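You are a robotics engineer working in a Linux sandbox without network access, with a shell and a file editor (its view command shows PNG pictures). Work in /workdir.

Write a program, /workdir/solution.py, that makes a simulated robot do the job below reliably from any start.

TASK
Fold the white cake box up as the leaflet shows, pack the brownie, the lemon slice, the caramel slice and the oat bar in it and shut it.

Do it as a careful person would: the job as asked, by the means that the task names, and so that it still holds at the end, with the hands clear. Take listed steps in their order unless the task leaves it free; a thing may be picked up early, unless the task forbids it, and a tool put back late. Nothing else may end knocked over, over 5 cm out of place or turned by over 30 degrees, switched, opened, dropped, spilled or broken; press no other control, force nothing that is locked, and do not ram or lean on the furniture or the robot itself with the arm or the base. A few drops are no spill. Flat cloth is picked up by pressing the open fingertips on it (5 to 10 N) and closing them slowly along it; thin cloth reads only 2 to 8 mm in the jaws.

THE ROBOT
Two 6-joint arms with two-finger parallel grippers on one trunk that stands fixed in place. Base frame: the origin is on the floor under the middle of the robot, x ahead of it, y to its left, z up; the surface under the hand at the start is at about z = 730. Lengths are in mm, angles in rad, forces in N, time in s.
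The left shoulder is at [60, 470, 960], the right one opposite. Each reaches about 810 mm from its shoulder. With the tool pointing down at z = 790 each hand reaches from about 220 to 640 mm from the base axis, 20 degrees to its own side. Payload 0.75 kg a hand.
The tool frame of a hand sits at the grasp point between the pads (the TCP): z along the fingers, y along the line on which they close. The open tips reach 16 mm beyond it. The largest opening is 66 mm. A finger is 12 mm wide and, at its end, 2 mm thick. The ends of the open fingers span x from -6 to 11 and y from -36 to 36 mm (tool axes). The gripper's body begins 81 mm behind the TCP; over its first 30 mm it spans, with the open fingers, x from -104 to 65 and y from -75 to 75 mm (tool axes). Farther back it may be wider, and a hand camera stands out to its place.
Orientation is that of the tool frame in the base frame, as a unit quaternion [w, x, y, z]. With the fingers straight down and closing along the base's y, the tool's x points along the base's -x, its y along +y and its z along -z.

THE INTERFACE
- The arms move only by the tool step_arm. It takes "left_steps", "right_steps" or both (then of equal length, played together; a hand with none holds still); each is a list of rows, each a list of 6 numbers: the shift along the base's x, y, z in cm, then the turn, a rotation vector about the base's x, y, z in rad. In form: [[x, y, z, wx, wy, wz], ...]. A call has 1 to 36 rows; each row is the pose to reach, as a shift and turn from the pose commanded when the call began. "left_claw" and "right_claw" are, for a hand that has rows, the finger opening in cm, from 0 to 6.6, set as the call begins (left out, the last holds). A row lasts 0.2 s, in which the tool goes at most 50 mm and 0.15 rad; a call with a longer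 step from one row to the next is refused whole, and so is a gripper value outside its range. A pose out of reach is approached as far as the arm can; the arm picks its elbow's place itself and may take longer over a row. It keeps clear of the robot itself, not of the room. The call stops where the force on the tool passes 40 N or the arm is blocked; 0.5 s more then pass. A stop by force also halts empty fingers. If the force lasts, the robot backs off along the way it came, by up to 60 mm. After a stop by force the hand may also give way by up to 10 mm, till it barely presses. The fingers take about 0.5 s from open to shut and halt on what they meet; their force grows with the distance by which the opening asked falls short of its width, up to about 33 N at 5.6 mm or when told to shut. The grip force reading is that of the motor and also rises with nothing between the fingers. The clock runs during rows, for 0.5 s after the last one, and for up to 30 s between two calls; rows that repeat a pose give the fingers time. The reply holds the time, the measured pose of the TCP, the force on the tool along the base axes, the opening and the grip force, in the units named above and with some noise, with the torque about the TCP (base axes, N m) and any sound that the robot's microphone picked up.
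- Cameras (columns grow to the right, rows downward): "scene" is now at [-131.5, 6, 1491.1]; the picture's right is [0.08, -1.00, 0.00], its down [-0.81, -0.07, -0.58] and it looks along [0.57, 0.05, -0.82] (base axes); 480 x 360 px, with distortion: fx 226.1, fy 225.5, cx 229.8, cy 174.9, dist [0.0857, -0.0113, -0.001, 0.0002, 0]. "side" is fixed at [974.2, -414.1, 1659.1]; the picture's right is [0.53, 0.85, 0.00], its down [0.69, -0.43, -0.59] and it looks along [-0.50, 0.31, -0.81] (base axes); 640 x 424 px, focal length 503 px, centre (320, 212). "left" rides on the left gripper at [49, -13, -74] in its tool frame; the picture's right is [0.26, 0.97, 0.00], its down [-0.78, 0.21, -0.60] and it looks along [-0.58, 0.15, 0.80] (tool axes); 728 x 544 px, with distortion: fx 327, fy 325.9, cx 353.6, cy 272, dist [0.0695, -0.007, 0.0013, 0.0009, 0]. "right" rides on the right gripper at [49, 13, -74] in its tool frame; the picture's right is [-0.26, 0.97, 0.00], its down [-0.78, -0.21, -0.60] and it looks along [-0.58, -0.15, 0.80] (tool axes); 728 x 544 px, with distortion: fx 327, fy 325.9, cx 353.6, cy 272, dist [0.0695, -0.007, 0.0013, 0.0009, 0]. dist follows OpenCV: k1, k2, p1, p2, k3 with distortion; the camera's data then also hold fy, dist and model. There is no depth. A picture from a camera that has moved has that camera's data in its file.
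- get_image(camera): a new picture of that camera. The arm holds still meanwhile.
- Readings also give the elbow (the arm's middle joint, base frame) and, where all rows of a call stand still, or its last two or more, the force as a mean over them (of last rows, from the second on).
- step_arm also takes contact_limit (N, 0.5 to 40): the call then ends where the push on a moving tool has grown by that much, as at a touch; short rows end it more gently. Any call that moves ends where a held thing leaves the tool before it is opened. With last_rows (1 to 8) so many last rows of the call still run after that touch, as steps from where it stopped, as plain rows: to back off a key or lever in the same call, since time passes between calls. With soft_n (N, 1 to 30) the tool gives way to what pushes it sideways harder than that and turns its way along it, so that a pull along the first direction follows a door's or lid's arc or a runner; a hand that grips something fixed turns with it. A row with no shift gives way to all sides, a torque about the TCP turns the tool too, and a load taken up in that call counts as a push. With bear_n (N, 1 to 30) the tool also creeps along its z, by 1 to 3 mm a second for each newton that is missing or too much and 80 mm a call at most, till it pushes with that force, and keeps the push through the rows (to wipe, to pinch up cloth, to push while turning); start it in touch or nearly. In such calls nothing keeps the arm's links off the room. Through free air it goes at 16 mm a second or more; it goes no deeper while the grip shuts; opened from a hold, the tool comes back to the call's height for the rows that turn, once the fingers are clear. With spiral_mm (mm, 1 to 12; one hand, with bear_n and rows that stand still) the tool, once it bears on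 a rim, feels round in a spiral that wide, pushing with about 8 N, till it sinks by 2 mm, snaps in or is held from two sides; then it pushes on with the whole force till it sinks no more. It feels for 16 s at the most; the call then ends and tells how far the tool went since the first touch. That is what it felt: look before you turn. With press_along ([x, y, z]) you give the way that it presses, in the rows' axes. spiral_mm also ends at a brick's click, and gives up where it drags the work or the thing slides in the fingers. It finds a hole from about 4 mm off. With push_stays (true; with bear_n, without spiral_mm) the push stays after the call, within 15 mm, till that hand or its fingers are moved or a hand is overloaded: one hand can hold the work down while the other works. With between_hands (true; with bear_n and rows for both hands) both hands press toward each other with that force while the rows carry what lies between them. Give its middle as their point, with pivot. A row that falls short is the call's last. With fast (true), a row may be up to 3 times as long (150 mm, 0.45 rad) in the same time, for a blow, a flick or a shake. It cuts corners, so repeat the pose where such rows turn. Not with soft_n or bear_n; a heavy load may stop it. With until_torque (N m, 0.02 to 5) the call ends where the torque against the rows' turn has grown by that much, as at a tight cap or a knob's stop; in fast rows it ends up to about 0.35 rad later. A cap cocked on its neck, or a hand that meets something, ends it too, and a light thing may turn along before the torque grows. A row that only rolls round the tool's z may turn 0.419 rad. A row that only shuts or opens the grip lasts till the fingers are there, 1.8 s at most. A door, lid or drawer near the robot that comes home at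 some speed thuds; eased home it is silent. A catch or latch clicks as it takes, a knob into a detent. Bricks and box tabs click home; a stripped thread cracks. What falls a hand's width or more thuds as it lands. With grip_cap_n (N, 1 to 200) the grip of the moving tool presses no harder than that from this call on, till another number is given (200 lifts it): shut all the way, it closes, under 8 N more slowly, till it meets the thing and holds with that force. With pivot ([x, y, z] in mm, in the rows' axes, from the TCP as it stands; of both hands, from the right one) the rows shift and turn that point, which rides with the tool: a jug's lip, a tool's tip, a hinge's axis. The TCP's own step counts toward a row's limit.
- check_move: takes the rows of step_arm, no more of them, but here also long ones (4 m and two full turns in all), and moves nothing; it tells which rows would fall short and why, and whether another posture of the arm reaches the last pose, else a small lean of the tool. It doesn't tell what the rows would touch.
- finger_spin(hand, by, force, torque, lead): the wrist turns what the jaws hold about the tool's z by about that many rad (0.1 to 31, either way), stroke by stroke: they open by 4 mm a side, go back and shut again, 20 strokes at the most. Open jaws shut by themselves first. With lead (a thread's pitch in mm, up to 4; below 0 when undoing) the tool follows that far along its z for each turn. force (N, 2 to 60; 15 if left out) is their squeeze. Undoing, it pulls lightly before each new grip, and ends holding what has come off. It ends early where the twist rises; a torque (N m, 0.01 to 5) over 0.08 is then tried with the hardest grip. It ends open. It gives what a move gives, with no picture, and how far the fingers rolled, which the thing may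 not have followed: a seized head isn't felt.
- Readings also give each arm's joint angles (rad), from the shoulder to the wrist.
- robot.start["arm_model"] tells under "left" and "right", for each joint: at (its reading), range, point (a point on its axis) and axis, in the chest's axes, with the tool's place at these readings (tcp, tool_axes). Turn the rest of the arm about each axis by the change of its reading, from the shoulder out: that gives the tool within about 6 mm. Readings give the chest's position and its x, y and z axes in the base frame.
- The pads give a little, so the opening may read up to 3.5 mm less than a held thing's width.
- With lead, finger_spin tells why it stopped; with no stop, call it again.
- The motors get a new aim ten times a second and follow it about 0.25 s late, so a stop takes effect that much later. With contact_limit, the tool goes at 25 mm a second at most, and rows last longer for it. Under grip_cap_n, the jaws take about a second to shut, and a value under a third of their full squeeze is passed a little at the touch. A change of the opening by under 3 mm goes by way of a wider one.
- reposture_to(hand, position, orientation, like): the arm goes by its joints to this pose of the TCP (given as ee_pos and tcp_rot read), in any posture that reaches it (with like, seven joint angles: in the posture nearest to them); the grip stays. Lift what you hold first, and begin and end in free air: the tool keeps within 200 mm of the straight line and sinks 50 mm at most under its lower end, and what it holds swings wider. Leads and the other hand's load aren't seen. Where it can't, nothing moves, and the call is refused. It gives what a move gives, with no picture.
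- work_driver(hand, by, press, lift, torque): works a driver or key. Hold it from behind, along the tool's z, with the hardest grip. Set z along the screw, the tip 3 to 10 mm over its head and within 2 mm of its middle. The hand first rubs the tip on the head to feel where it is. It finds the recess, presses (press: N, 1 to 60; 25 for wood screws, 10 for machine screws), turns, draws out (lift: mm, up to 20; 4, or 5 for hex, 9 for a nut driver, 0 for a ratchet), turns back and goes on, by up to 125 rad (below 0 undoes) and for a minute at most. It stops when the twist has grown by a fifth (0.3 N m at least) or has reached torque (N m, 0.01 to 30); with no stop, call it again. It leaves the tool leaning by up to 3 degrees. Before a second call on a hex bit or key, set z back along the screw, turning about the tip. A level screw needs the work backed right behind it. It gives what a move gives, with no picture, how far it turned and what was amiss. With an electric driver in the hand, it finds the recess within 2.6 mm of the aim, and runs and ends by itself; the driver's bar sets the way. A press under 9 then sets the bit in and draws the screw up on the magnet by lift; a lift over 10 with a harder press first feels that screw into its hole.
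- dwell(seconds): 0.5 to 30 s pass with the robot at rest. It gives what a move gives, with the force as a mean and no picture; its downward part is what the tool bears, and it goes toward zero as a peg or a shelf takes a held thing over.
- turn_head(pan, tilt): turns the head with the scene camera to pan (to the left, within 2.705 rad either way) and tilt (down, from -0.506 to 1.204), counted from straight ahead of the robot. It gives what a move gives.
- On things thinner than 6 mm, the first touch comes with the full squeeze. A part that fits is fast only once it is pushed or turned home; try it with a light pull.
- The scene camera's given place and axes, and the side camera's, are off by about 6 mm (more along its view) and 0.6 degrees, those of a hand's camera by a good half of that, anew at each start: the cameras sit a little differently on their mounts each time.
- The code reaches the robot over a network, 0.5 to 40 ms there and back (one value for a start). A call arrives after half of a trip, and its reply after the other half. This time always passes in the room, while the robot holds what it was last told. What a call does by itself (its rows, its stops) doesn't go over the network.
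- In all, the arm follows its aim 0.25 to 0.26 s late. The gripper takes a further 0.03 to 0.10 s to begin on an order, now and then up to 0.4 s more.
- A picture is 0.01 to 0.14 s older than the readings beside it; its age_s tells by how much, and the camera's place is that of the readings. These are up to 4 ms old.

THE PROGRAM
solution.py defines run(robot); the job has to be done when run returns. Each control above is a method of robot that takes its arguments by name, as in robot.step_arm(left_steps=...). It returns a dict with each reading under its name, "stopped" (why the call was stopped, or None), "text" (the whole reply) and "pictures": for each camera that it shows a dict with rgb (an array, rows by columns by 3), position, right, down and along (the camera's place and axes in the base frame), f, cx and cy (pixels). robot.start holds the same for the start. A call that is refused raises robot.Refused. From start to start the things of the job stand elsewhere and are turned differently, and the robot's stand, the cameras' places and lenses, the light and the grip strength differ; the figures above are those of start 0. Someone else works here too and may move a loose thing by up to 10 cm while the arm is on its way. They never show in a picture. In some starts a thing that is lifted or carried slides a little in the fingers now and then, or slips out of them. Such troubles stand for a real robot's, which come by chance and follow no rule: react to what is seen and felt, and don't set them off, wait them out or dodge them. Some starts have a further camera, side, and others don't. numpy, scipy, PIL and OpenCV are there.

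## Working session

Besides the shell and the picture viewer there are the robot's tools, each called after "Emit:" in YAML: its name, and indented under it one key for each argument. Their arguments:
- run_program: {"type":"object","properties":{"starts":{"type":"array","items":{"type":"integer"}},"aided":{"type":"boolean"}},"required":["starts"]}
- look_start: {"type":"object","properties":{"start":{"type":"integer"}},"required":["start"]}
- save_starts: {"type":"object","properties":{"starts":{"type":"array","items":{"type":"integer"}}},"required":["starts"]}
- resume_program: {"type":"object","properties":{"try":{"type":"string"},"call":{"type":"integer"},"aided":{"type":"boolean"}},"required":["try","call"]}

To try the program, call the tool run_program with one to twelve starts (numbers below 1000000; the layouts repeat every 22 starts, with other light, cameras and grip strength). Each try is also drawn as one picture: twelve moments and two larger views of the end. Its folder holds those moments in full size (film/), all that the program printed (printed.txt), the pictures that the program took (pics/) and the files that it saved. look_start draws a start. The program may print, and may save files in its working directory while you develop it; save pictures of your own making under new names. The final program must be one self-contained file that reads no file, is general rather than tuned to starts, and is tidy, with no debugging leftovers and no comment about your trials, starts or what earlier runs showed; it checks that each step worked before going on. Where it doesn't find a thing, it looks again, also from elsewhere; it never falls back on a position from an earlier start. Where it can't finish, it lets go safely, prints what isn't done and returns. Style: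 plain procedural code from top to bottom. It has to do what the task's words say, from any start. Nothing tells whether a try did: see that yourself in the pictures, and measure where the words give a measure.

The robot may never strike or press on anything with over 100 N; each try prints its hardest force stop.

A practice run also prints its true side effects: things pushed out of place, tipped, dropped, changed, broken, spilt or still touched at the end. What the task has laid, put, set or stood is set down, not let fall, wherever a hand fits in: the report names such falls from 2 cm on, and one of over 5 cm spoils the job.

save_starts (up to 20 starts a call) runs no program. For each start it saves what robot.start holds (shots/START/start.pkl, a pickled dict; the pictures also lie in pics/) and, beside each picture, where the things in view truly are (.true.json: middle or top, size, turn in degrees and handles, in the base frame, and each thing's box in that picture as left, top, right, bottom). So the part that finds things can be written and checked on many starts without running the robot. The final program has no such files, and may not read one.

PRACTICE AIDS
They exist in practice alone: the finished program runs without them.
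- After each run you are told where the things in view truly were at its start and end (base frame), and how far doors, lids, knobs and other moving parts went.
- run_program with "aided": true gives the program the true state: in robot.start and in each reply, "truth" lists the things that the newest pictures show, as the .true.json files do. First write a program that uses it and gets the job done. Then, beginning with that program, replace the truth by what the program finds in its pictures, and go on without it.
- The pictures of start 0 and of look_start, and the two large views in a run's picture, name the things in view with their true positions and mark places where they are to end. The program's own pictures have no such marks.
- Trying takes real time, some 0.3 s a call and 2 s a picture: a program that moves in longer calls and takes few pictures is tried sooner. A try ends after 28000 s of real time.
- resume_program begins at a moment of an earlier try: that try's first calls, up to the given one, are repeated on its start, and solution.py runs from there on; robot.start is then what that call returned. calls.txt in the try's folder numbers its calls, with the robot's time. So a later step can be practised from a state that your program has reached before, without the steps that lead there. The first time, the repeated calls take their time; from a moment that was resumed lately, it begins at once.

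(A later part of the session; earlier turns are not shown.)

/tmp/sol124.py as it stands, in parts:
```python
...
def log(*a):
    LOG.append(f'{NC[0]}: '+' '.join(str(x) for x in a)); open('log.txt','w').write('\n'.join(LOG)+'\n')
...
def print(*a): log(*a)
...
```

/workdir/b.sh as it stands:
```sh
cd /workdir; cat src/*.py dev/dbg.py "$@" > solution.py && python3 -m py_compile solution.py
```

```bash
cd /workdir && ./b.sh && cat > k.sh <<'E'
# the events of a batch that are out of the ordinary
cd /workdir; python3 - "$@" <<'P'
import sys,re,glob,collections
for d in sorted(sum((glob.glob(f'runs/{n}*') for n in sys.argv[1:]),[])):
    c=collections.Counter();ev=[]
    for l in open(d+'/log.txt'):
        l=l.strip();n,t=l.split(':',1);t=t.strip()
        if t.startswith('see'): continue
        if re.match('STOP|UNSEEN|MISSED|REFUSED|Not fin|The box|FAIL|.*reach',t):
            if not('left the tool' in t and not last.startswith('move_cake')): ev.append(f'{n}({last}):'+t.split('th=')[0][:70].replace('stopped in ',''))
        elif not t.startswith(('heard','cake')): last=t;c[t]+=1
    print(d[5:],[f'{k}*{v}' for k,v in c.items() if v>1 and k!='hold left'],ev)
P
E
chmod +x k.sh; ./k.sh 169
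```

```text
169_start243 ['drag_blank*2', 'prise far wall*2', 'carry_box*5', 'prise near wing*2', 'move_cake caramel slice*2'] ['454(lower_lid):The box is folded, packed and shut.']
169_start244 ['prise far wall*2', 'carry_box*6', 'prise inner*2', 'prise far wing*2', 'move_cake brownie*2'] ['478(lower_lid):The box is folded, packed and shut.']
169_start245 ['drag_blank*2', 'prise far wall*2', 'carry_box*6', 'prise inner*2', 'prise far wing*2', 'prise flap*2', 'move_cake lemon slice*13'] ['404(move_cake lemon slice):STOP row 4 (left hand): the held thing left the tool; the c', '434(move_cake lemon slice):left hand out of reach, approached as far as the arm can: row 4 (row 4', '438(move_cake lemon slice):left hand out of reach, approached as far as the arm can: row 4 (row 4', '457(move_cake lemon slice):left hand out of reach, approached as far as the arm can: row 3 (row 3', '478(move_cake lemon slice):left hand out of reach, approached as far as the arm can: row 1 (row 1', '499(move_cake lemon slice):left hand out of reach, approached as far as the arm can: row 4 (row 4', '520(move_cake lemon slice):left hand out of reach, approached as far as the arm can: row 5 (row 5', '541(move_cake lemon slice):left hand out of reach, approached as far as the arm can: row 1 (row 1', '562(move_cake lemon slice):left hand out of reach, approached as far as the arm can: row 3 (row 3', '591(move_cake lemon slice):left hand out of reach, approached as far as the arm can: row 4 (row 4', '612(move_cake lemon slice):left hand out of reach, approached as far as the arm can: row 3 (row 3', '633(move_cake lemon slice):left hand out of reach, approached as far as the arm can: row 4 (row 4', '645(move_cake lemon slice):Not finished: not packed: lemon slice, caramel slice, oat bar. Not don']
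169_start250 ['drag_blank*2', 'prise far wall*2', 'carry_box*6', 'prise inner*2', 'sweep far wing*2', 'move_cake oat bar*3'] ['417(move_cake oat bar):STOP row 3 (left hand): the held thing left the tool; the c', '477(lower_lid):The box is folded, packed and shut.']
169_start251 ['drag_blank*4', 'prise far wall*2', 'carry_box*6', 'prise inner*2', 'prise far wing*2'] ['57(drag_blank):UNSEEN ', '473(lower_lid):The box is folded, packed and shut.']
169_start253 ['drag_blank*2', 'prise far wall*2', 'carry_box*8', 'prise inner*2', 'prise far wing*2', 'sweep far wing*2'] ['321(sweep far wing):UNSEEN ', '519(lower_lid):The box is folded, packed and shut.']
169_start254 ['drag_blank*3', 'prise far wall*2', 'carry_box*6', 'prise inner*2', 'lock_front*2'] ['481(lower_lid):The box is folded, packed and shut.']
169_start255 ['prise far wall*2', 'carry_box*6', 'prise inner*2', 'sweep far wing*2'] ['437(lower_lid):The box is folded, packed and shut.']
169_start256 ['prise far wall*2', 'carry_box*6', 'prise inner*2', 'lock_front*2', 'prise far wing*2'] ['479(lower_lid):The box is folded, packed and shut.']
169_start257 ['drag_blank*2', 'prise far wall*2', 'carry_box*6', 'prise inner*2', 'move_cake oat bar*2'] ['352(move_cake oat bar):STOP row 12 (left hand): the held thing left the tool; the ', '467(lower_lid):The box is folded, packed and shut.']
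```

Emit:
run_program:
  starts: [259,260,261,262,263,264,267,268,269,270,271,280]
  aided: true

```text
start 259: the program ran to its end; ended at 1244 s after 438 calls; force stops 0; side effects: none; picture: runs/176_start259/film.png
truly, at the start (base frame, mm): white cake box middle [491.0, -210.0, 731.0], turned -171.0 degrees; brownie middle [571.0, 222.0, 746.0], turned 120.0 degrees; white cake box inside top [492.0, -212.0, 733.0], turned -171.0 degrees; lemon slice middle [510.0, 183.0, 744.0], turned 115.0 degrees; caramel slice middle [447.0, 148.0, 745.0], turned 113.0 degrees; oat bar middle [380.0, 122.0, 745.0], turned 119.0 degrees; small steel tray middle [477.0, 169.0, 735.0], turned 117.0 degrees; white cake box right front ear middle [348.0, -119.0, 731.0], turned to -0.0 degrees (shut 90.0, open 0.0); white cake box inner wall middle [464.0, -42.0, 731.0], turned to -0.0 degrees (shut 90.0, open 0.0); white cake box right side middle [366.0, -230.0, 731.0], turned to 0.0 degrees (shut 90.0, open 0.0); chimney biscuit middle [518.0, 378.0, 766.0], turned -90.0 degrees; white cake box wall top middle [469.0, -71.0, 731.0], turned to -0.0 degrees (shut 90.0, open 0.0); white cake box front wall middle [474.0, -99.0, 731.0], turned to -0.0 degrees (shut 90.0, open 0.0); forked tree biscuit middle [566.0, 378.0, 776.0], turned -90.0 degrees; white cake box right back ear middle [384.0, -340.0, 731.0], turned to 0.0 degrees (shut 90.0, open 0.0); forked tree biscuit middle [614.0, 378.0, 776.0], turned -90.0 degrees
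truly, at the end (base frame, mm): white cake box middle [386.0, -54.0, 731.0], turned -179.0 degrees; brownie middle [333.0, -8.0, 745.0], turned 91.0 degrees; lemon slice middle [334.0, -95.0, 743.0], turned 91.0 degrees; caramel slice middle [391.0, -96.0, 744.0], turned 91.0 degrees; oat bar middle [387.0, -20.0, 744.0], turned 91.0 degrees; chimney biscuit middle [518.0, 378.0, 766.0], turned -90.0 degrees; fence biscuit middle [518.0, 463.0, 760.0], turned -90.0 degrees; forked tree biscuit middle [566.0, 378.0, 776.0], turned -90.0 degrees; snowman biscuit middle [566.0, 463.0, 775.0], turned -90.0 degrees; fence biscuit middle [518.0, 548.0, 760.0], turned -90.0 degrees; gingerbread man middle [566.0, 548.0, 774.0], turned -90.0 degrees; forked tree biscuit middle [614.0, 378.0, 776.0], turned -90.0 degrees; pointed tree biscuit middle [614.0, 463.0, 781.0], turned -90.0 degrees; white cake box back wall middle [387.0, -140.0, 757.0], turned to 89.9 degrees (shut 90.0, open 0.0); small biscuit holder middle [590.0, 463.0, 739.0], turned -90.0 degrees; white cake box left back ear middle [460.0, -136.0, 757.0], turned to 89.6 degrees (shut 90.0, open 0.0)
truly, parts that move: white cake box right front ear turns from 90 (shut) to 0 (open) degrees: -0 at the start, -28.2 to 147.9 on the way, 89.6 at the end; white cake box inner wall turns from 90 (shut) to 0 (open) degrees: -0 at the start, -0 to 134.1 on the way, 90.5 at the end; white cake box right side turns from 90 (shut) to 0 (open) degrees: 0 at the start, 0 to 148.3 on the way, 89.5 at the end; white cake box wall top turns from 90 (shut) to 0 (open) degrees: -0 at the start, -0.5 to 90.5 on the way, 88.7 at the end; white cake box front wall turns from 90 (shut) to 0 (open) degrees: -0 at the start, -0.2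 to 90.5 on the way, 89.4 at the end; white cake box right back ear turns from 90 (shut) to 0 (open) degrees: 0 at the start, -28.6 to 149.8 on the way, 89.6 at the end; white cake box right lid wing turns from 90 (shut) to 0 (open) degrees: 0 at the start, 0 to 159.5 on the way, 90.7 at the end; white cake box lid turns from 90 (shut) to 0 (open) degrees: 0 at the start, -1.9 to 92.4 on the way, 92.4 at the end

start 260: the program ran to its end; ended at 2254 s after 971 calls; force stops 0; side effects: bake box on the floor; picture: runs/176_start260/film.png
truly, at the start (base frame, mm): white cake box middle [422.0, -206.0, 731.0], turned -174.0 degrees; brownie middle [382.0, 136.0, 746.0], turned -92.0 degrees; white cake box inside top [422.0, -207.0, 733.0], turned -174.0 degrees; lemon slice middle [454.0, 137.0, 744.0], turned -97.0 degrees; caramel slice middle [526.0, 133.0, 745.0], turned -99.0 degrees; oat bar middle [597.0, 120.0, 745.0], turned -93.0 degrees; white cake box right front ear middle [283.0, -108.0, 731.0], turned to -0.0 degrees (shut 90.0, open 0.0); white cake box front wall middle [410.0, -94.0, 731.0], turned to -0.0 degrees (shut 90.0, open 0.0); white cake box wall top middle [406.0, -65.0, 731.0], turned to -0.0 degrees (shut 90.0, open 0.0); white cake box inner wall middle [403.0, -37.0, 731.0], turned to -0.0 degrees (shut 90.0, open 0.0); white cake box right side middle [295.0, -220.0, 731.0], turned to 0.0 degrees (shut 90.0, open 0.0); white cake box left front ear middle [536.0, -80.0, 731.0], turned to -0.0 degrees (shut 90.0, open 0.0); white cake box right back ear middle [308.0, -331.0, 731.0], turned to 0.0 degrees (shut 90.0, open 0.0); white cake box left side middle [548.0, -192.0, 731.0], turned to 0.0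 degrees (shut 90.0, open 0.0); white cake box back wall middle [434.0, -317.0, 731.0], turned to -0.0 degrees (shut 90.0, open 0.0); fence biscuit middle [568.0, 548.0, 760.0], turned -90.0 degrees
truly, at the end (base frame, mm): white cake box middle [342.0, -57.0, 26.0], turned -131.0 degrees; brownie middle [413.0, -69.0, 22.0], turned -38.0 degrees; lemon slice middle [336.0, -147.0, 23.0], turned -50.0 degrees; caramel slice middle [330.0, -79.0, 38.0], turned -75.0 degrees; oat bar middle [420.0, -22.0, 741.0], turned -75.0 degrees; chimney biscuit middle [568.0, 378.0, 766.0], turned -90.0 degrees; fence biscuit middle [568.0, 463.0, 760.0], turned -90.0 degrees; forked tree biscuit middle [616.0, 378.0, 776.0], turned -90.0 degrees; snowman biscuit middle [616.0, 463.0, 775.0], turned -90.0 degrees; fence biscuit middle [568.0, 548.0, 760.0], turned -90.0 degrees; gingerbread man middle [616.0, 548.0, 774.0], turned -90.0 degrees; forked tree biscuit middle [664.0, 378.0, 776.0], turned -90.0 degrees; pointed tree biscuit middle [664.0, 463.0, 781.0], turned -90.0 degrees; small biscuit holder middle [640.0, 463.0, 739.0], turned -90.0 degrees; small steel tray middle [515.0, 128.0, 735.0], turned -95.0 degrees; ridge biscuit middle [712.0, 463.0, 766.0], turned -90.0 degrees
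truly, parts that move: white cake box right front ear turns from 90 (shut) to 0 (open) degrees: -0 at the start, -28.2 to 150.8 on the way, 89.6 at the end; white cake box front wall turns from 90 (shut) to 0 (open) degrees: -0 at the start, -0.2 to 90.6 on the way, 89.5 at the end; white cake box wall top turns from 90 (shut) to 0 (open) degrees: -0 at the start, -0.5 to 94.6 on the way, 92.2 at the end; white cake box inner wall turns from 90 (shut) to 0 (open) degrees: -0 at the start, -0 to 134.1 on the way, 87 at the end; white cake box right side turns from 90 (shut) to 0 (open) degrees: 0 at the start, 0 to 148.3 on the way, 89.5 at the end; white cake box left front ear turns from 90 (shut) to 0 (open) degrees: -0 at the start, -75.7 to 148.2 on the way, 89.6 at the end; white cake box right back ear turns from 90 (shut) to 0 (open) degrees: 0 at the start, -28.7 to 149.5 on the way, 86.6 at the end; white cake box left side turns from 90 (shut) to 0 (open) degrees: 0 at the start, 0 to 161.7 on the way, 89.9 at the end

start 261: the program ran to its end; ended at 1306 s after 462 calls; force stops 0; side effects: none; picture: runs/176_start261/film.png
truly, at the start (base frame, mm): white cake box middle [393.0, -79.0, 731.0], turned -157.0 degrees; brownie middle [345.0, 219.0, 746.0], turned -89.0 degrees; white cake box inside top [393.0, -80.0, 733.0], turned -157.0 degrees; lemon slice middle [418.0, 222.0, 744.0], turned -94.0 degrees; caramel slice middle [490.0, 221.0, 745.0], turned -96.0 degrees; oat bar middle [561.0, 211.0, 745.0], turned -90.0 degrees; white cake box right side middle [276.0, -129.0, 731.0], turned to 0.0 degrees (shut 90.0, open 0.0); white cake box front wall middle [348.0, 24.0, 731.0], turned to -0.0 degrees (shut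 90.0, open 0.0); white cake box back wall middle [437.0, -182.0, 731.0], turned to -0.0 degrees (shut 90.0, open 0.0); white cake box right front ear middle [231.0, -26.0, 731.0], turned to -0.0 degrees (shut 90.0, open 0.0); white cake box right back ear middle [320.0, -232.0, 731.0], turned to 0.0 degrees (shut 90.0, open 0.0); white cake box wall top middle [337.0, 51.0, 731.0], turned to -0.0 degrees (shut 90.0, open 0.0); white cake box inner wall middle [325.0, 77.0, 731.0], turned to -0.0 degrees (shut 90.0, open 0.0); white cake box left side middle [509.0, -28.0, 731.0], turned to 0.0 degrees (shut 90.0, open 0.0); white cake box left front ear middle [464.0, 75.0, 731.0], turned to -0.0 degrees (shut 90.0, open 0.0); white cake box left back ear middle [554.0, -131.0, 731.0], turned to 0.0 degrees (shut 90.0, open 0.0)
truly, at the end (base frame, mm): white cake box middle [384.0, -45.0, 731.0], turned 179.0 degrees; brownie middle [332.0, -88.0, 745.0], turned -91.0 degrees; white cake box inside top [384.0, -47.0, 733.0], turned 179.0 degrees; lemon slice middle [387.0, -9.0, 743.0], turned -91.0 degrees; caramel slice middle [390.0, -86.0, 744.0], turned -90.0 degrees; oat bar middle [333.0, -14.0, 744.0], turned -91.0 degrees; chimney biscuit middle [518.0, 478.0, 766.0], turned -90.0 degrees; forked tree biscuit middle [566.0, 478.0, 776.0], turned -90.0 degrees; fence biscuit middle [518.0, 563.0, 760.0], turned -90.0 degrees; small steel tray middle [454.0, 218.0, 735.0], turned -92.0 degrees; snowman biscuit middle [566.0, 563.0, 775.0], turned -90.0 degrees; forked tree biscuit middle [614.0, 478.0, 776.0], turned -90.0 degrees; white cake box back wall middle [383.0, -131.0, 757.0], turned to 90.0 degrees (shut 90.0, open 0.0); white cake box left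 back ear middle [456.0, -129.0, 757.0], turned to 89.6 degrees (shut 90.0, open 0.0); white cake box right back ear middle [310.0, -127.0, 757.0], turned to 89.6 degrees (shut 90.0, open 0.0); pointed tree biscuit middle [614.0, 563.0, 781.0], turned -90.0 degrees
truly, parts that move: white cake box right side turns from 90 (shut) to 0 (open) degrees: 0 at the start, 0 to 148.2 on the way, 89.5 at the end; white cake box front wall turns from 90 (shut) to 0 (open) degrees: -0 at the start, -0.2 to 90.6 on the way, 89.4 at the end; white cake box back wall turns from 90 (shut) to 0 (open) degrees: -0 at the start, -0.8 to 90.5 on the way, 90 at the end; white cake box right front ear turns from 90 (shut) to 0 (open) degrees: -0 at the start, -27.8 to 149.6 on the way, 89.6 at the end; white cake box right back ear turns from 90 (shut) to 0 (open) degrees: 0 at the start, -28.1 to 153.8 on the way, 89.6 at the end; white cake box wall top turns from 90 (shut) to 0 (open) degrees: -0 at the start, -0.6 to 93.2 on the way, 91.1 at the end; white cake box inner wall turns from 90 (shut) to 0 (open) degrees: -0 at the start, -0 to 132.1 on the way, 88.1 at the end; white cake box left side turns from 90 (shut) to 0 (open) degrees: 0 at the start, 0 to 148.8 on the way, 89.5 at the end

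start 262: the program ran to its end; ended at 1306 s after 459 calls; force stops 0; side effects: none; picture: runs/176_start262/film.png
truly, at the start (base frame, mm): white cake box middle [418.0, -88.0, 731.0], turned 173.0 degrees; brownie middle [426.0, 234.0, 746.0], turned -83.0 degrees; white cake box inside top [418.0, -89.0, 733.0], turned 173.0 degrees; lemon slice middle [497.0, 246.0, 744.0], turned -88.0 degrees; caramel slice middle [569.0, 253.0, 745.0], turned -90.0 degrees; oat bar middle [641.0, 250.0, 745.0], turned -84.0 degrees; chimney biscuit middle [518.0, 478.0, 766.0], turned -90.0 degrees; small steel tray middle [533.0, 245.0, 735.0], turned -86.0 degrees; forked tree biscuit middle [566.0, 478.0, 776.0], turned -90.0 degrees; white cake box right side middle [292.0, -73.0, 731.0], turned to 0.0 degrees (shut 90.0, open 0.0); white cake box right front ear middle [305.0, 39.0, 731.0], turned to -0.0 degrees (shut 90.0, open 0.0); forked tree biscuit middle [614.0, 478.0, 776.0], turned -90.0 degrees; white cake box front wall middle [431.0, 24.0, 731.0], turned to -0.0 degrees (shut 90.0, open 0.0); white cake box right back ear middle [279.0, -184.0, 731.0], turned to 0.0 degrees (shut 90.0, open 0.0); white cake box wall top middle [434.0, 53.0, 731.0], turned to -0.0 degrees (shut 90.0, open 0.0); fence biscuit middle [518.0, 563.0, 760.0], turned -90.0 degrees
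truly, at the end (base frame, mm): white cake box middle [384.0, -43.0, 731.0], turned 179.0 degrees; brownie middle [439.0, 1.0, 745.0], turned -91.0 degrees; white cake box inside top [384.0, -44.0, 733.0], turned 179.0 degrees; lemon slice middle [384.0, -6.0, 743.0], turned -90.0 degrees; caramel slice middle [387.0, -87.0, 744.0], turned -90.0 degrees; oat bar middle [333.0, -15.0, 744.0], turned -90.0 degrees; chimney biscuit middle [518.0, 478.0, 766.0], turned -90.0 degrees; forked tree biscuit middle [566.0, 478.0, 776.0], turned -90.0 degrees; fence biscuit middle [518.0, 563.0, 760.0], turned -90.0 degrees; snowman biscuit middle [566.0, 563.0, 775.0], turned -90.0 degrees; forked tree biscuit middle [614.0, 478.0, 776.0], turned -90.0 degrees; white cake box back wall middle [383.0, -129.0, 757.0], turned to 89.4 degrees (shut 90.0, open 0.0); small steel tray middle [533.0, 245.0, 735.0], turned -86.0 degrees; white cake box left back ear middle [457.0, -127.0, 757.0], turned to 89.6 degrees (shut 90.0, open 0.0); white cake box right back ear middle [310.0, -125.0, 757.0], turned to 89.6 degrees (shut 90.0, open 0.0); pointed tree biscuit middle [614.0, 563.0, 781.0], turned -90.0 degrees
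truly, parts that move: white cake box right side turns from 90 (shut) to 0 (open) degrees: 0 at the start, 0 to 148.3 on the way, 89.5 at the end; white cake box right front ear turns from 90 (shut) to 0 (open) degrees: -0 at the start, -28.1 to 149.5 on the way, 89.6 at the end; white cake box front wall turns from 90 (shut) to 0 (open) degrees: -0 at the start, -0.2 to 90.6 on the way, 89.4 at the end; white cake box right back ear turns from 90 (shut) to 0 (open) degrees: 0 at the start, -28.5 to 155.5 on the way, 89.6 at the end; white cake box wall top turns from 90 (shut) to 0 (open) degrees: -0 at the start, -0.4 to 88.9 on the way, 87.3 at the end; white cake box lid flap turns from 90 (shut) to 0 (open) degrees: 0 at the start, 0 to 118.6 on the way, 87.5 at the end; white cake box lid turns from 90 (shut) to 0 (open) degrees: 0 at the start, -2 to 92.6 on the way, 92.6 at the end; white cake box left lid wing turns from 90 (shut) to 0 (open) degrees: 0 at the start, 0 to 172 on the way, 90.7 at the end

start 263: the program ran to its end; ended at 1352 s after 480 calls; force stops 1, the hardest at 40 N; side effects: none; picture: runs/176_start263/film.png
truly, at the start (base frame, mm): white cake box middle [482.0, -128.0, 731.0], turned -174.0 degrees; brownie middle [419.0, 217.0, 746.0], turned -69.0 degrees; white cake box inside top [482.0, -130.0, 733.0], turned -174.0 degrees; lemon slice middle [486.0, 246.0, 744.0], turned -74.0 degrees; caramel slice middle [554.0, 270.0, 745.0], turned -76.0 degrees; oat bar middle [624.0, 285.0, 745.0], turned -70.0 degrees; small steel tray middle [521.0, 254.0, 735.0], turned -72.0 degrees; white cake box right side middle [355.0, -141.0, 731.0], turned to 0.0 degrees (shut 90.0, open 0.0); white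 cake box inner wall middle [465.0, 40.0, 731.0], turned to -0.0 degrees (shut 90.0, open 0.0); white cake box right front ear middle [344.0, -29.0, 731.0], turned to -0.0 degrees (shut 90.0, open 0.0); white cake box wall top middle [468.0, 12.0, 731.0], turned to -0.0 degrees (shut 90.0, open 0.0); white cake box right back ear middle [366.0, -252.0, 731.0], turned to 0.0 degrees (shut 90.0, open 0.0); white cake box front wall middle [471.0, -17.0, 731.0], turned to -0.0 degrees (shut 90.0, open 0.0); white cake box back wall middle [493.0, -240.0, 731.0], turned to -0.0 degrees (shut 90.0, open 0.0); chimney biscuit middle [568.0, 478.0, 766.0], turned -90.0 degrees; white cake box left front ear middle [597.0, -4.0, 731.0], turned to -0.0 degrees (shut 90.0, open 0.0)
truly, at the end (base frame, mm): white cake box middle [385.0, -44.0, 731.0], turned 179.0 degrees; brownie middle [438.0, -3.0, 745.0], turned -90.0 degrees; white cake box inside top [385.0, -46.0, 733.0], turned 179.0 degrees; lemon slice middle [386.0, -11.0, 743.0], turned -89.0 degrees; caramel slice middle [388.0, -87.0, 744.0], turned -90.0 degrees; oat bar middle [334.0, -16.0, 744.0], turned -90.0 degrees; chimney biscuit middle [568.0, 478.0, 766.0], turned -90.0 degrees; white cake box back wall middle [384.0, -132.0, 757.0], turned to 88.1 degrees (shut 90.0, open 0.0); forked tree biscuit middle [616.0, 478.0, 776.0], turned -90.0 degrees; small steel tray middle [521.0, 254.0, 735.0], turned -72.0 degrees; fence biscuit middle [568.0, 563.0, 760.0], turned -90.0 degrees; white cake box left back ear middle [457.0, -129.0, 757.0], turned to 89.5 degrees (shut 90.0, open 0.0); white cake box right back ear middle [311.0, -127.0, 757.0], turned to 89.5 degrees (shut 90.0, open 0.0); snowman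 biscuit middle [616.0, 563.0, 775.0], turned -90.0 degrees; forked tree biscuit middle [664.0, 478.0, 776.0], turned -90.0 degrees; fence biscuit middle [568.0, 648.0, 760.0], turned -90.0 degrees
truly, parts that move: white cake box right side turns from 90 (shut) to 0 (open) degrees: 0 at the start, 0 to 148.1 on the way, 89.6 at the end; white cake box inner wall turns from 90 (shut) to 0 (open) degrees: -0 at the start, -0 to 133.6 on the way, 86.7 at the end; white cake box right front ear turns from 90 (shut) to 0 (open) degrees: -0 at the start, -27.8 to 150.6 on the way, 89.6 at the end; white cake box wall top turns from 90 (shut) to 0 (open) degrees: -0 at the start, -0.5 to 94.8 on the way, 92.5 at the end; white cake box right back ear turns from 90 (shut) to 0 (open) degrees: 0 at the start, -27.9 to 151.3 on the way, 89.5 at the end; white cake box front wall turns from 90 (shut) to 0 (open) degrees: -0 at the start, -0.2 to 90.7 on the way, 89.5 at the end; white cake box back wall turns from 90 (shut) to 0 (open) degrees: -0 at the start, -0.8 to 90.5 on the way, 88.1 at the end; white cake box left front ear turns from 90 (shut) to 0 (open) degrees: -0 at the start, -33.7 to 147.2 on the way, 89.6 at the end

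start 264: the program ran to its end; ended at 1484 s after 551 calls; force stops 0; side effects: none; picture: runs/176_start264/film.png
truly, at the start (base frame, mm): white cake box middle [459.0, -157.0, 731.0], turned 156.0 degrees; brownie middle [427.0, 280.0, 746.0], turned -99.0 degrees; white cake box inside top [458.0, -159.0, 733.0], turned 156.0 degrees; lemon slice middle [499.0, 271.0, 744.0], turned -104.0 degrees; caramel slice middle [569.0, 258.0, 745.0], turned -106.0 degrees; oat bar middle [638.0, 237.0, 745.0], turned -100.0 degrees; small steel tray middle [533.0, 261.0, 735.0], turned -102.0 degrees; chimney biscuit middle [518.0, 428.0, 766.0], turned -90.0 degrees; white cake box right side middle [343.0, -105.0, 731.0], turned to 0.0 degrees (shut 90.0, open 0.0); white cake box right front ear middle [389.0, -3.0, 731.0], turned to -0.0 degrees (shut 90.0, open 0.0); forked tree biscuit middle [566.0, 428.0, 776.0], turned -90.0 degrees; white cake box right back ear middle [297.0, -207.0, 731.0], turned to 0.0 degrees (shut 90.0, open 0.0); white cake box front wall middle [505.0, -55.0, 731.0], turned to -0.0 degrees (shut 90.0, open 0.0); forked tree biscuit middle [614.0, 428.0, 776.0], turned -90.0 degrees; white cake box wall top middle [517.0, -28.0, 731.0], turned to -0.0 degrees (shut 90.0, open 0.0); white cake box back wall middle [413.0, -260.0, 731.0], turned to -0.0 degrees (shut 90.0, open 0.0)
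truly, at the end (base frame, mm): white cake box middle [379.0, -45.0, 731.0], turned 180.0 degrees; brownie middle [382.0, -4.0, 745.0], turned -90.0 degrees; white cake box inside top [379.0, -46.0, 733.0], turned 180.0 degrees; lemon slice middle [328.0, -84.0, 743.0], turned -90.0 degrees; caramel slice middle [328.0, -8.0, 744.0], turned -90.0 degrees; oat bar middle [380.0, -83.0, 744.0], turned -91.0 degrees; chimney biscuit middle [518.0, 428.0, 766.0], turned -90.0 degrees; forked tree biscuit middle [566.0, 428.0, 776.0], turned -90.0 degrees; fence biscuit middle [518.0, 513.0, 760.0], turned -90.0 degrees; snowman biscuit middle [566.0, 513.0, 775.0], turned -90.0 degrees; forked tree biscuit middle [614.0, 428.0, 776.0], turned -90.0 degrees; fence biscuit middle [518.0, 598.0, 760.0], turned -90.0 degrees; white cake box back wall middle [379.0, -131.0, 757.0], turned to 89.8 degrees (shut 90.0, open 0.0); small steel tray middle [533.0, 261.0, 735.0], turned -102.0 degrees; pointed tree biscuit middle [614.0, 513.0, 781.0], turned -90.0 degrees; white cake box left back ear middle [452.0, -128.0, 757.0], turned to 89.6 degrees (shut 90.0, open 0.0)
truly, parts that move: white cake box right side turns from 90 (shut) to 0 (open) degrees: 0 at the start, 0 to 147.9 on the way, 89.5 at the end; white cake box right front ear turns from 90 (shut) to 0 (open) degrees: -0 at the start, -27.8 to 147.3 on the way, 89.6 at the end; white cake box right back ear turns from 90 (shut) to 0 (open) degrees: 0 at the start, -27.8 to 157.5 on the way, 89.7 at the end; white cake box front wall turns from 90 (shut) to 0 (open) degrees: -0 at the start, -0.1 to 90.6 on the way, 89.4 at the end; white cake box wall top turns from 90 (shut) to 0 (open) degrees: -0 at the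 start, -0.4 to 93.2 on the way, 91.6 at the end; white cake box back wall turns from 90 (shut) to 0 (open) degrees: -0 at the start, -1.1 to 90.5 on the way, 89.8 at the end; white cake box lid turns from 90 (shut) to 0 (open) degrees: 0 at the start, -2 to 92.3 on the way, 92.3 at the end; white cake box lid flap turns from 90 (shut) to 0 (open) degrees: 0 at the start, 0 to 116 on the way, 87.8 at the end

start 267: the program ran to its end; ended at 1435 s after 518 calls; force stops 0; side effects: none; picture: runs/176_start267/film.png
truly, at the start (base frame, mm): white cake box middle [353.0, -83.0, 731.0], turned 158.0 degrees; brownie middle [730.0, 280.0, 746.0], turned 89.0 degrees; white cake box inside top [353.0, -84.0, 733.0], turned 158.0 degrees; lemon slice middle [657.0, 278.0, 744.0], turned 84.0 degrees; caramel slice middle [585.0, 281.0, 745.0], turned 82.0 degrees; oat bar middle [514.0, 293.0, 745.0], turned 88.0 degrees; white cake box front wall middle [394.0, 22.0, 731.0], turned to -0.0 degrees (shut 90.0, open 0.0); white cake box right side middle [235.0, -36.0, 731.0], turned to 0.0 degrees (shut 90.0, open 0.0); white cake box wall top middle [405.0, 49.0, 731.0], turned to -0.0 degrees (shut 90.0, open 0.0); white cake box back wall middle [312.0, -187.0, 731.0], turned to -0.0 degrees (shut 90.0, open 0.0); white cake box right front ear middle [276.0, 68.0, 731.0], turned to -0.0 degrees (shut 90.0, open 0.0); white cake box left side middle [471.0, -130.0, 731.0], turned to 0.0 degrees (shut 90.0, open 0.0); white cake box inner wall middle [415.0, 75.0, 731.0], turned to -0.0 degrees (shut 90.0, open 0.0); chimney biscuit middle [468.0, 478.0, 766.0], turned -90.0 degrees; white cake box left front ear middle [513.0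, -25.0, 731.0], turned to -0.0 degrees (shut 90.0, open 0.0); white cake box right back ear middle [194.0, -140.0, 731.0], turned to 0.0 degrees (shut 90.0, open 0.0)
truly, at the end (base frame, mm): white cake box middle [380.0, -41.0, 731.0], turned 180.0 degrees; brownie middle [384.0, -97.0, 745.0], turned 0.0 degrees; white cake box inside top [380.0, -43.0, 733.0], turned 180.0 degrees; lemon slice middle [327.0, -7.0, 743.0], turned 90.0 degrees; caramel slice middle [383.0, -6.0, 744.0], turned 90.0 degrees; oat bar middle [435.0, -13.0, 744.0], turned 90.0 degrees; chimney biscuit middle [468.0, 478.0, 766.0], turned -90.0 degrees; forked tree biscuit middle [516.0, 478.0, 776.0], turned -90.0 degrees; fence biscuit middle [468.0, 563.0, 760.0], turned -90.0 degrees; forked tree biscuit middle [564.0, 478.0, 776.0], turned -90.0 degrees; snowman biscuit middle [516.0, 563.0, 775.0], turned -90.0 degrees; pointed tree biscuit middle [564.0, 563.0, 781.0], turned -90.0 degrees; white cake box back wall middle [380.0, -128.0, 757.0], turned to 90.0 degrees (shut 90.0, open 0.0); small biscuit holder middle [540.0, 563.0, 739.0], turned -90.0 degrees; white cake box left back ear middle [453.0, -125.0, 757.0], turned to 89.6 degrees (shut 90.0, open 0.0); white cake box right back ear middle [307.0, -125.0, 757.0], turned to 89.6 degrees (shut 90.0, open 0.0)
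truly, parts that move: white cake box front wall turns from 90 (shut) to 0 (open) degrees: -0 at the start, -0.1 to 90.6 on the way, 89.4 at the end; white cake box right side turns from 90 (shut) to 0 (open) degrees: 0 at the start, 0 to 148 on the way, 89.4 at the end; white cake box wall top turns from 90 (shut) to 0 (open) degrees: -0 at the start, -0.2 to 89.3 on the way, 87.7 at the end; white cake box back wall turns from 90 (shut) to 0 (open) degrees: -0 at the start, -1.5 to 90.5 on the way, 90 at the end; white cake box right front ear turns from 90 (shut) to 0 (open) degrees: -0 at the start, -27.8 to 146.8 on the way, 89.6 at the end; white cake box left side turns from 90 (shut) to 0 (open) degrees: 0 at the start, 0 to 148.9 on the way, 89.4 at the end; white cake box inner wall turns from 90 (shut) to 0 (open) degrees: -0 at the start, -0 to 134.4 on the way, 91.5 at the end; white cake box left front ear turns from 90 (shut) to 0 (open) degrees: -0 at the start, -30.3 to 147.6 on the way, 89.6 at the end

start 268: the program ran to its end; ended at 1280 s after 447 calls; force stops 0; side effects: none; picture: runs/176_start268/film.png
truly, at the start (base frame, mm): white cake box middle [439.0, -146.0, 731.0], turned -169.0 degrees; brownie middle [649.0, 217.0, 746.0], turned 89.0 degrees; white cake box inside top [439.0, -148.0, 733.0], turned -169.0 degrees; lemon slice middle [577.0, 215.0, 744.0], turned 84.0 degrees; caramel slice middle [505.0, 218.0, 745.0], turned 82.0 degrees; oat bar middle [433.0, 231.0, 745.0], turned 88.0 degrees; white cake box right front ear middle [293.0, -59.0, 731.0], turned to -0.0 degrees (shut 90.0, open 0.0); white cake box right side middle [314.0, -169.0, 731.0], turned to 0.0 degrees (shut 90.0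, open 0.0); small steel tray middle [541.0, 221.0, 735.0], turned 86.0 degrees; white cake box inner wall middle [408.0, 21.0, 731.0], turned to -0.0 degrees (shut 90.0, open 0.0); white cake box front wall middle [418.0, -36.0, 731.0], turned to -0.0 degrees (shut 90.0, open 0.0); white cake box wall top middle [413.0, -7.0, 731.0], turned to -0.0 degrees (shut 90.0, open 0.0); chimney biscuit middle [518.0, 428.0, 766.0], turned -90.0 degrees; white cake box right back ear middle [334.0, -279.0, 731.0], turned to 0.0 degrees (shut 90.0, open 0.0); forked tree biscuit middle [566.0, 428.0, 776.0], turned -90.0 degrees; white cake box back wall middle [459.0, -256.0, 731.0], turned to -0.0 degrees (shut 90.0, open 0.0)
truly, at the end (base frame, mm): white cake box middle [374.0, -46.0, 731.0], turned 180.0 degrees; white cake box inside top [374.0, -48.0, 733.0], turned 180.0 degrees; lemon slice middle [324.0, -86.0, 743.0], turned 90.0 degrees; caramel slice middle [376.0, -12.0, 744.0], turned 90.0 degrees; oat bar middle [429.0, -17.0, 744.0], turned 91.0 degrees; chimney biscuit middle [518.0, 428.0, 766.0], turned -90.0 degrees; forked tree biscuit middle [566.0, 428.0, 776.0], turned -90.0 degrees; fence biscuit middle [518.0, 513.0, 760.0], turned -90.0 degrees; snowman biscuit middle [566.0, 513.0, 775.0], turned -90.0 degrees; forked tree biscuit middle [614.0, 428.0, 776.0], turned -90.0 degrees; white cake box back wall middle [374.0, -132.0, 757.0], turned to 89.8 degrees (shut 90.0, open 0.0); fence biscuit middle [518.0, 598.0, 760.0], turned -90.0 degrees; pointed tree biscuit middle [614.0, 513.0, 781.0], turned -90.0 degrees; white cake box left back ear middle [447.0, -129.0, 757.0], turned to 89.6 degrees (shut 90.0, open 0.0); white cake box right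 back ear middle [301.0, -129.0, 757.0], turned to 89.6 degrees (shut 90.0, open 0.0); gingerbread man middle [566.0, 598.0, 774.0], turned -90.0 degrees
truly, parts that move: white cake box right front ear turns from 90 (shut) to 0 (open) degrees: -0 at the start, -28 to 146.5 on the way, 89.6 at the end; white cake box right side turns from 90 (shut) to 0 (open) degrees: 0 at the start, 0 to 148.2 on the way, 89.4 at the end; white cake box inner wall turns from 90 (shut) to 0 (open) degrees: -0 at the start, -0 to 127.3 on the way, 87.9 at the end; white cake box front wall turns from 90 (shut) to 0 (open) degrees: -0 at the start, -0.2 to 90.6 on the way, 89.4 at the end; white cake box wall top turns from 90 (shut) to 0 (open) degrees: -0 at the start, -0.4 to 93.1 on the way, 91.3 at the end; white cake box right back ear turns from 90 (shut) to 0 (open) degrees: 0 at the start, -28.4 to 152.9 on the way, 89.6 at the end; white cake box back wall turns from 90 (shut) to 0 (open) degrees: -0 at the start, -0.8 to 90.5 on the way, 89.8 at the end; white cake box right lid wing turns from 90 (shut) to 0 (open) degrees: 0 at the start, 0 to 160.8 on the way, 90.6 at the end

start 269: the program ran to its end; ended at 1370 s after 476 calls; force stops 0; side effects: none; picture: runs/176_start269/film.png
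truly, at the start (base frame, mm): white cake box middle [353.0, -62.0, 731.0], turned 163.0 degrees; brownie middle [521.0, 229.0, 746.0], turned 60.0 degrees; white cake box inside top [353.0, -63.0, 733.0], turned 163.0 degrees; lemon slice middle [457.0, 262.0, 744.0], turned 55.0 degrees; caramel slice middle [395.0, 299.0, 745.0], turned 53.0 degrees; oat bar middle [338.0, 344.0, 745.0], turned 59.0 degrees; white cake box right side middle [232.0, -23.0, 731.0], turned to 0.0 degrees (shut 90.0, open 0.0); white cake box right front ear middle [266.0, 84.0, 731.0], turned to -0.0 degrees (shut 90.0, open 0.0); chimney biscuit middle [418.0, 478.0, 766.0], turned -90.0 degrees; white cake box front wall middle [387.0, 45.0, 731.0], turned to -0.0 degrees (shut 90.0, open 0.0); white cake box wall top middle [396.0, 73.0, 731.0], turned to -0.0 degrees (shut 90.0, open 0.0); forked tree biscuit middle [466.0, 478.0, 776.0], turned -90.0 degrees; white cake box inner wall middle [404.0, 100.0, 731.0], turned to -0.0 degrees (shut 90.0, open 0.0); white cake box right back ear middle [199.0, -130.0, 731.0], turned to 0.0 degrees (shut 90.0, open 0.0); fence biscuit middle [418.0, 563.0, 760.0], turned -90.0 degrees; snowman biscuit middle [466.0, 563.0, 775.0], turned -90.0 degrees
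truly, at the end (base frame, mm): white cake box middle [379.0, -44.0, 731.0], turned -180.0 degrees; brownie middle [328.0, -2.0, 745.0], turned -89.0 degrees; white cake box inside top [379.0, -46.0, 733.0], turned -180.0 degrees; lemon slice middle [330.0, -83.0, 743.0], turned -89.0 degrees; caramel slice middle [382.0, -7.0, 744.0], turned -89.0 degrees; oat bar middle [434.0, -13.0, 744.0], turned -90.0 degrees; chimney biscuit middle [418.0, 478.0, 766.0], turned -90.0 degrees; forked tree biscuit middle [466.0, 478.0, 776.0], turned -90.0 degrees; forked tree biscuit middle [514.0, 478.0, 776.0], turned -90.0 degrees; snowman biscuit middle [466.0, 563.0, 775.0], turned -90.0 degrees; fence biscuit middle [418.0, 563.0, 760.0], turned -90.0 degrees; small steel tray middle [428.0, 284.0, 735.0], turned 57.0 degrees; pointed tree biscuit middle [514.0, 563.0, 781.0], turned -90.0 degrees; small biscuit holder middle [490.0, 563.0, 739.0], turned -90.0 degrees; white cake box back wall middle [380.0, -132.0, 757.0], turned to 87.5 degrees (shut 90.0, open 0.0); ridge biscuit middle [562.0, 563.0, 766.0], turned -90.0 degrees
truly, parts that move: white cake box right side turns from 90 (shut) to 0 (open) degrees: 0 at the start, 0 to 149.8 on the way, 89.4 at the end; white cake box right front ear turns from 90 (shut) to 0 (open) degrees: -0 at the start, -34.6 to 149.4 on the way, 89.6 at the end; white cake box front wall turns from 90 (shut) to 0 (open) degrees: -0 at the start, -0.1 to 90.6 on the way, 89.4 at the end; white cake box wall top turns from 90 (shut) to 0 (open) degrees: -0 at the start, -0.2 to 91.9 on the way, 89.8 at the end; white cake box inner wall turns from 90 (shut) to 0 (open) degrees: -0 at the start, -0 to 135.6 on the way, 89.4 at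 the end; white cake box right back ear turns from 90 (shut) to 0 (open) degrees: 0 at the start, -35.1 to 148.6 on the way, 89.4 at the end; white cake box back wall turns from 90 (shut) to 0 (open) degrees: -0 at the start, -0.5 to 90.5 on the way, 87.5 at the end; white cake box left lid wing turns from 90 (shut) to 0 (open) degrees: 0 at the start, 0 to 172 on the way, 89.6 at the end

start 270: the program ran to its end; ended at 1260 s after 450 calls; force stops 0; side effects: none; picture: runs/176_start270/film.png
truly, at the start (base frame, mm): white cake box middle [361.0, -170.0, 731.0], turned 178.0 degrees; brownie middle [424.0, 247.0, 746.0], turned -77.0 degrees; white cake box inside top [361.0, -172.0, 733.0], turned 178.0 degrees; lemon slice middle [494.0, 266.0, 744.0], turned -82.0 degrees; caramel slice middle [564.0, 280.0, 745.0], turned -84.0 degrees; oat bar middle [636.0, 285.0, 745.0], turned -78.0 degrees; white cake box right front ear middle [238.0, -54.0, 731.0], turned to -0.0 degrees (shut 90.0, open 0.0); white cake box front wall middle [365.0, -58.0, 731.0], turned to -0.0 degrees (shut 90.0, open 0.0); white cake box wall top middle [366.0, -29.0, 731.0], turned to -0.0 degrees (shut 90.0, open 0.0); white cake box inner wall middle [367.0, -1.0, 731.0], turned to -0.0 degrees (shut 90.0, open 0.0); white cake box right side middle [234.0, -166.0, 731.0], turned to 0.0 degrees (shut 90.0, open 0.0); small steel tray middle [530.0, 269.0, 735.0], turned -80.0 degrees; chimney biscuit middle [468.0, 428.0, 766.0], turned -90.0 degrees; white cake box left front ear middle [492.0, -62.0, 731.0], turned to -0.0 degrees (shut 90.0, open 0.0); forked tree biscuit middle [516.0, 428.0, 776.0], turned -90.0 degrees; white cake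 box right back ear middle [231.0, -278.0, 731.0], turned to 0.0 degrees (shut 90.0, open 0.0)
truly, at the end (base frame, mm): white cake box middle [378.0, -44.0, 731.0], turned 179.0 degrees; brownie middle [433.0, 0.0, 745.0], turned -91.0 degrees; white cake box inside top [378.0, -45.0, 733.0], turned 179.0 degrees; lemon slice middle [379.0, -11.0, 743.0], turned -89.0 degrees; caramel slice middle [380.0, -85.0, 744.0], turned -91.0 degrees; oat bar middle [327.0, -14.0, 744.0], turned -91.0 degrees; chimney biscuit middle [468.0, 428.0, 766.0], turned -90.0 degrees; forked tree biscuit middle [516.0, 428.0, 776.0], turned -90.0 degrees; fence biscuit middle [468.0, 513.0, 760.0], turned -90.0 degrees; snowman biscuit middle [516.0, 513.0, 775.0], turned -90.0 degrees; forked tree biscuit middle [564.0, 428.0, 776.0], turned -90.0 degrees; pointed tree biscuit middle [564.0, 513.0, 781.0], turned -90.0 degrees; fence biscuit middle [468.0, 598.0, 760.0], turned -90.0 degrees; small biscuit holder middle [540.0, 513.0, 739.0], turned -90.0 degrees; gingerbread man middle [516.0, 598.0, 774.0], turned -90.0 degrees; small steel tray middle [530.0, 269.0, 735.0], turned -80.0 degrees
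truly, parts that move: white cake box right front ear turns from 90 (shut) to 0 (open) degrees: -0 at the start, -27.4 to 147.6 on the way, 89.6 at the end; white cake box front wall turns from 90 (shut) to 0 (open) degrees: -0 at the start, -0.3 to 90.6 on the way, 89.4 at the end; white cake box wall top turns from 90 (shut) to 0 (open) degrees: -0 at the start, -1 to 90.9 on the way, 89 at the end; white cake box inner wall turns from 90 (shut) to 0 (open) degrees: -0 at the start, -0 to 131.6 on the way, 90.2 at the end; white cake box right side turns from 90 (shut) to 0 (open) degrees: 0 at the start, 0 to 147.5 on the way, 89.4 at the end; white cake box left front ear turns from 90 (shut) to 0 (open) degrees: -0 at the start, -28.9 to 147.5 on the way, 89.6 at the end; white cake box right back ear turns from 90 (shut) to 0 (open) degrees: 0 at the start, -27.8 to 148.2 on the way, 89.6 at the end; white cake box lid turns from 90 (shut) to 0 (open) degrees: 0 at the start, -1.9 to 91.7 on the way, 91.7 at the end

start 271: the program ran to its end; ended at 1264 s after 448 calls; force stops 0; side effects: none; picture: runs/176_start271/film.png
truly, at the start (base frame, mm): white cake box middle [398.0, -101.0, 731.0], turned -169.0 degrees; brownie middle [562.0, 240.0, 746.0], turned 106.0 degrees; white cake box inside top [398.0, -103.0, 733.0], turned -169.0 degrees; lemon slice middle [494.0, 217.0, 744.0], turned 101.0 degrees; caramel slice middle [424.0, 198.0, 745.0], turned 99.0 degrees; oat bar middle [352.0, 189.0, 745.0], turned 105.0 degrees; white cake box right side middle [273.0, -126.0, 731.0], turned to 0.0 degrees (shut 90.0, open 0.0); chimney biscuit middle [518.0, 428.0, 766.0], turned -90.0 degrees; white cake box front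 wall middle [375.0, 9.0, 731.0], turned to -0.0 degrees (shut 90.0, open 0.0); white cake box right front ear middle [251.0, -16.0, 731.0], turned to -0.0 degrees (shut 90.0, open 0.0); white cake box back wall middle [420.0, -211.0, 731.0], turned to -0.0 degrees (shut 90.0, open 0.0); white cake box wall top middle [370.0, 37.0, 731.0], turned to -0.0 degrees (shut 90.0, open 0.0); forked tree biscuit middle [566.0, 428.0, 776.0], turned -90.0 degrees; white cake box right back ear middle [295.0, -236.0, 731.0], turned to 0.0 degrees (shut 90.0, open 0.0); white cake box inner wall middle [364.0, 65.0, 731.0], turned to -0.0 degrees (shut 90.0, open 0.0); forked tree biscuit middle [614.0, 428.0, 776.0], turned -90.0 degrees
truly, at the end (base frame, mm): white cake box middle [379.0, -41.0, 731.0], turned 179.0 degrees; brownie middle [328.0, 1.0, 745.0], turned 90.0 degrees; white cake box inside top [379.0, -42.0, 733.0], turned 179.0 degrees; lemon slice middle [327.0, -81.0, 743.0], turned 90.0 degrees; caramel slice middle [381.0, -5.0, 744.0], turned 90.0 degrees; oat bar middle [434.0, -14.0, 744.0], turned 90.0 degrees; chimney biscuit middle [518.0, 428.0, 766.0], turned -90.0 degrees; forked tree biscuit middle [566.0, 428.0, 776.0], turned -90.0 degrees; fence biscuit middle [518.0, 513.0, 760.0], turned -90.0 degrees; snowman biscuit middle [566.0, 513.0, 775.0], turned -90.0 degrees; forked tree biscuit middle [614.0, 428.0, 776.0], turned -90.0 degrees; fence biscuit middle [518.0, 598.0, 760.0], turned -90.0 degrees; small steel tray middle [458.0, 211.0, 735.0], turned 103.0 degrees; white cake box back wall middle [378.0, -127.0, 757.0], turned to 89.8 degrees (shut 90.0, open 0.0); pointed tree biscuit middle [614.0, 513.0, 781.0], turned -90.0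 degrees; white cake box left back ear middle [451.0, -125.0, 757.0], turned to 89.6 degrees (shut 90.0, open 0.0)
truly, parts that move: white cake box right side turns from 90 (shut) to 0 (open) degrees: 0 at the start, 0 to 148 on the way, 89.4 at the end; white cake box front wall turns from 90 (shut) to 0 (open) degrees: -0 at the start, -0.2 to 90.6 on the way, 89.4 at the end; white cake box right front ear turns from 90 (shut) to 0 (open) degrees: -0 at the start, -27.8 to 146.9 on the way, 89.6 at the end; white cake box back wall turns from 90 (shut) to 0 (open) degrees: -0 at the start, -1.3 to 90.5 on the way, 89.8 at the end; white cake box wall top turns from 90 (shut) to 0 (open) degrees: -0 at the start, -0.3 to 88.9 on the way, 87.7 at the end; white cake box right back ear turns from 90 (shut) to 0 (open) degrees: 0 at the start, -27.8 to 150.8 on the way, 89.6 at the end; white cake box inner wall turns from 90 (shut) to 0 (open) degrees: -0 at the start, -0 to 130.8 on the way, 91.5 at the end; white cake box left side turns from 90 (shut) to 0 (open) degrees: 0 at the start, 0 to 149 on the way, 89.4 at the end

start 280: the program ran to its end; ended at 1322 s after 475 calls; force stops 0; side effects: none; picture: runs/176_start280/film.png
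truly, at the start (base frame, mm): white cake box middle [351.0, -55.0, 731.0], turned 166.0 degrees; brownie middle [683.0, 221.0, 746.0], turned 96.0 degrees; white cake box inside top [351.0, -57.0, 733.0], turned 166.0 degrees; lemon slice middle [611.0, 210.0, 744.0], turned 91.0 degrees; caramel slice middle [540.0, 204.0, 745.0], turned 89.0 degrees; oat bar middle [467.0, 206.0, 745.0], turned 95.0 degrees; chimney biscuit middle [468.0, 428.0, 766.0], turned -90.0 degrees; forked tree biscuit middle [516.0, 428.0, 776.0], turned -90.0 degrees; forked tree biscuit middle [564.0, 428.0, 776.0], turned -90.0 degrees; white cake box front wall middle [379.0, 54.0, 731.0], turned to -0.0 degrees (shut 90.0, open 0.0); white cake box back wall middle [324.0, -164.0, 731.0], turned to -0.0 degrees (shut 90.0, open 0.0); small steel tray middle [575.0, 211.0, 735.0], turned 93.0 degrees; white cake box inner wall middle [393.0, 110.0, 731.0], turned to -0.0 degrees (shut 90.0, open 0.0); white cake box right side middle [228.0, -24.0, 731.0], turned to 0.0 degrees (shut 90.0, open 0.0); white cake box left side middle [475.0, -86.0, 731.0], turned to 0.0 degrees (shut 90.0, open 0.0); white cake box wall top middle [386.0, 82.0, 731.0], turned to -0.0 degrees (shut 90.0, open 0.0)
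truly, at the end (base frame, mm): white cake box middle [384.0, -42.0, 731.0], turned -179.0 degrees; brownie middle [387.0, -95.0, 745.0], turned 1.0 degrees; white cake box inside top [384.0, -44.0, 733.0], turned -179.0 degrees; lemon slice middle [330.0, -8.0, 743.0], turned 91.0 degrees; caramel slice middle [383.0, -9.0, 744.0], turned 92.0 degrees; oat bar middle [435.0, -8.0, 744.0], turned 91.0 degrees; chimney biscuit middle [468.0, 428.0, 766.0], turned -90.0 degrees; forked tree biscuit middle [516.0, 428.0, 776.0], turned -90.0 degrees; fence biscuit middle [468.0, 513.0, 760.0], turned -90.0 degrees; snowman biscuit middle [516.0, 513.0, 775.0], turned -90.0 degrees; forked tree biscuit middle [564.0, 428.0, 776.0], turned -90.0 degrees; pointed tree biscuit middle [564.0, 513.0, 781.0], turned -90.0 degrees; fence biscuit middle [468.0, 598.0, 760.0], turned -90.0 degrees; small biscuit holder middle [540.0, 513.0, 739.0], turned -90.0 degrees; gingerbread man middle [516.0, 598.0, 774.0], turned -90.0 degrees; white cake box back wall middle [385.0, -129.0, 757.0], turned to 90.0 degrees (shut 90.0, open 0.0)
truly, parts that move: white cake box front wall turns from 90 (shut) to 0 (open) degrees: -0 at the start, -0.1 to 90.6 on the way, 89.4 at the end; white cake box back wall turns from 90 (shut) to 0 (open) degrees: -0 at the start, -1.5 to 90.5 on the way, 90 at the end; white cake box inner wall turns from 90 (shut) to 0 (open) degrees: -0 at the start, -0 to 134.6 on the way, 90.3 at the end; white cake box right side turns from 90 (shut) to 0 (open) degrees: 0 at the start, 0 to 148.3 on the way, 89.4 at the end; white cake box left side turns from 90 (shut) to 0 (open) degrees: 0 at the start, 0 to 149.1 on the way, 89.4 at the end; white cake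 box wall top turns from 90 (shut) to 0 (open) degrees: -0 at the start, -0.3 to 90.7 on the way, 88.9 at the end; white cake box left lid wing turns from 90 (shut) to 0 (open) degrees: 0 at the start, 0 to 167.6 on the way, 90.3 at the end; white cake box lid flap turns from 90 (shut) to 0 (open) degrees: 0 at the start, 0 to 115.1 on the way, 88.3 at the end
```

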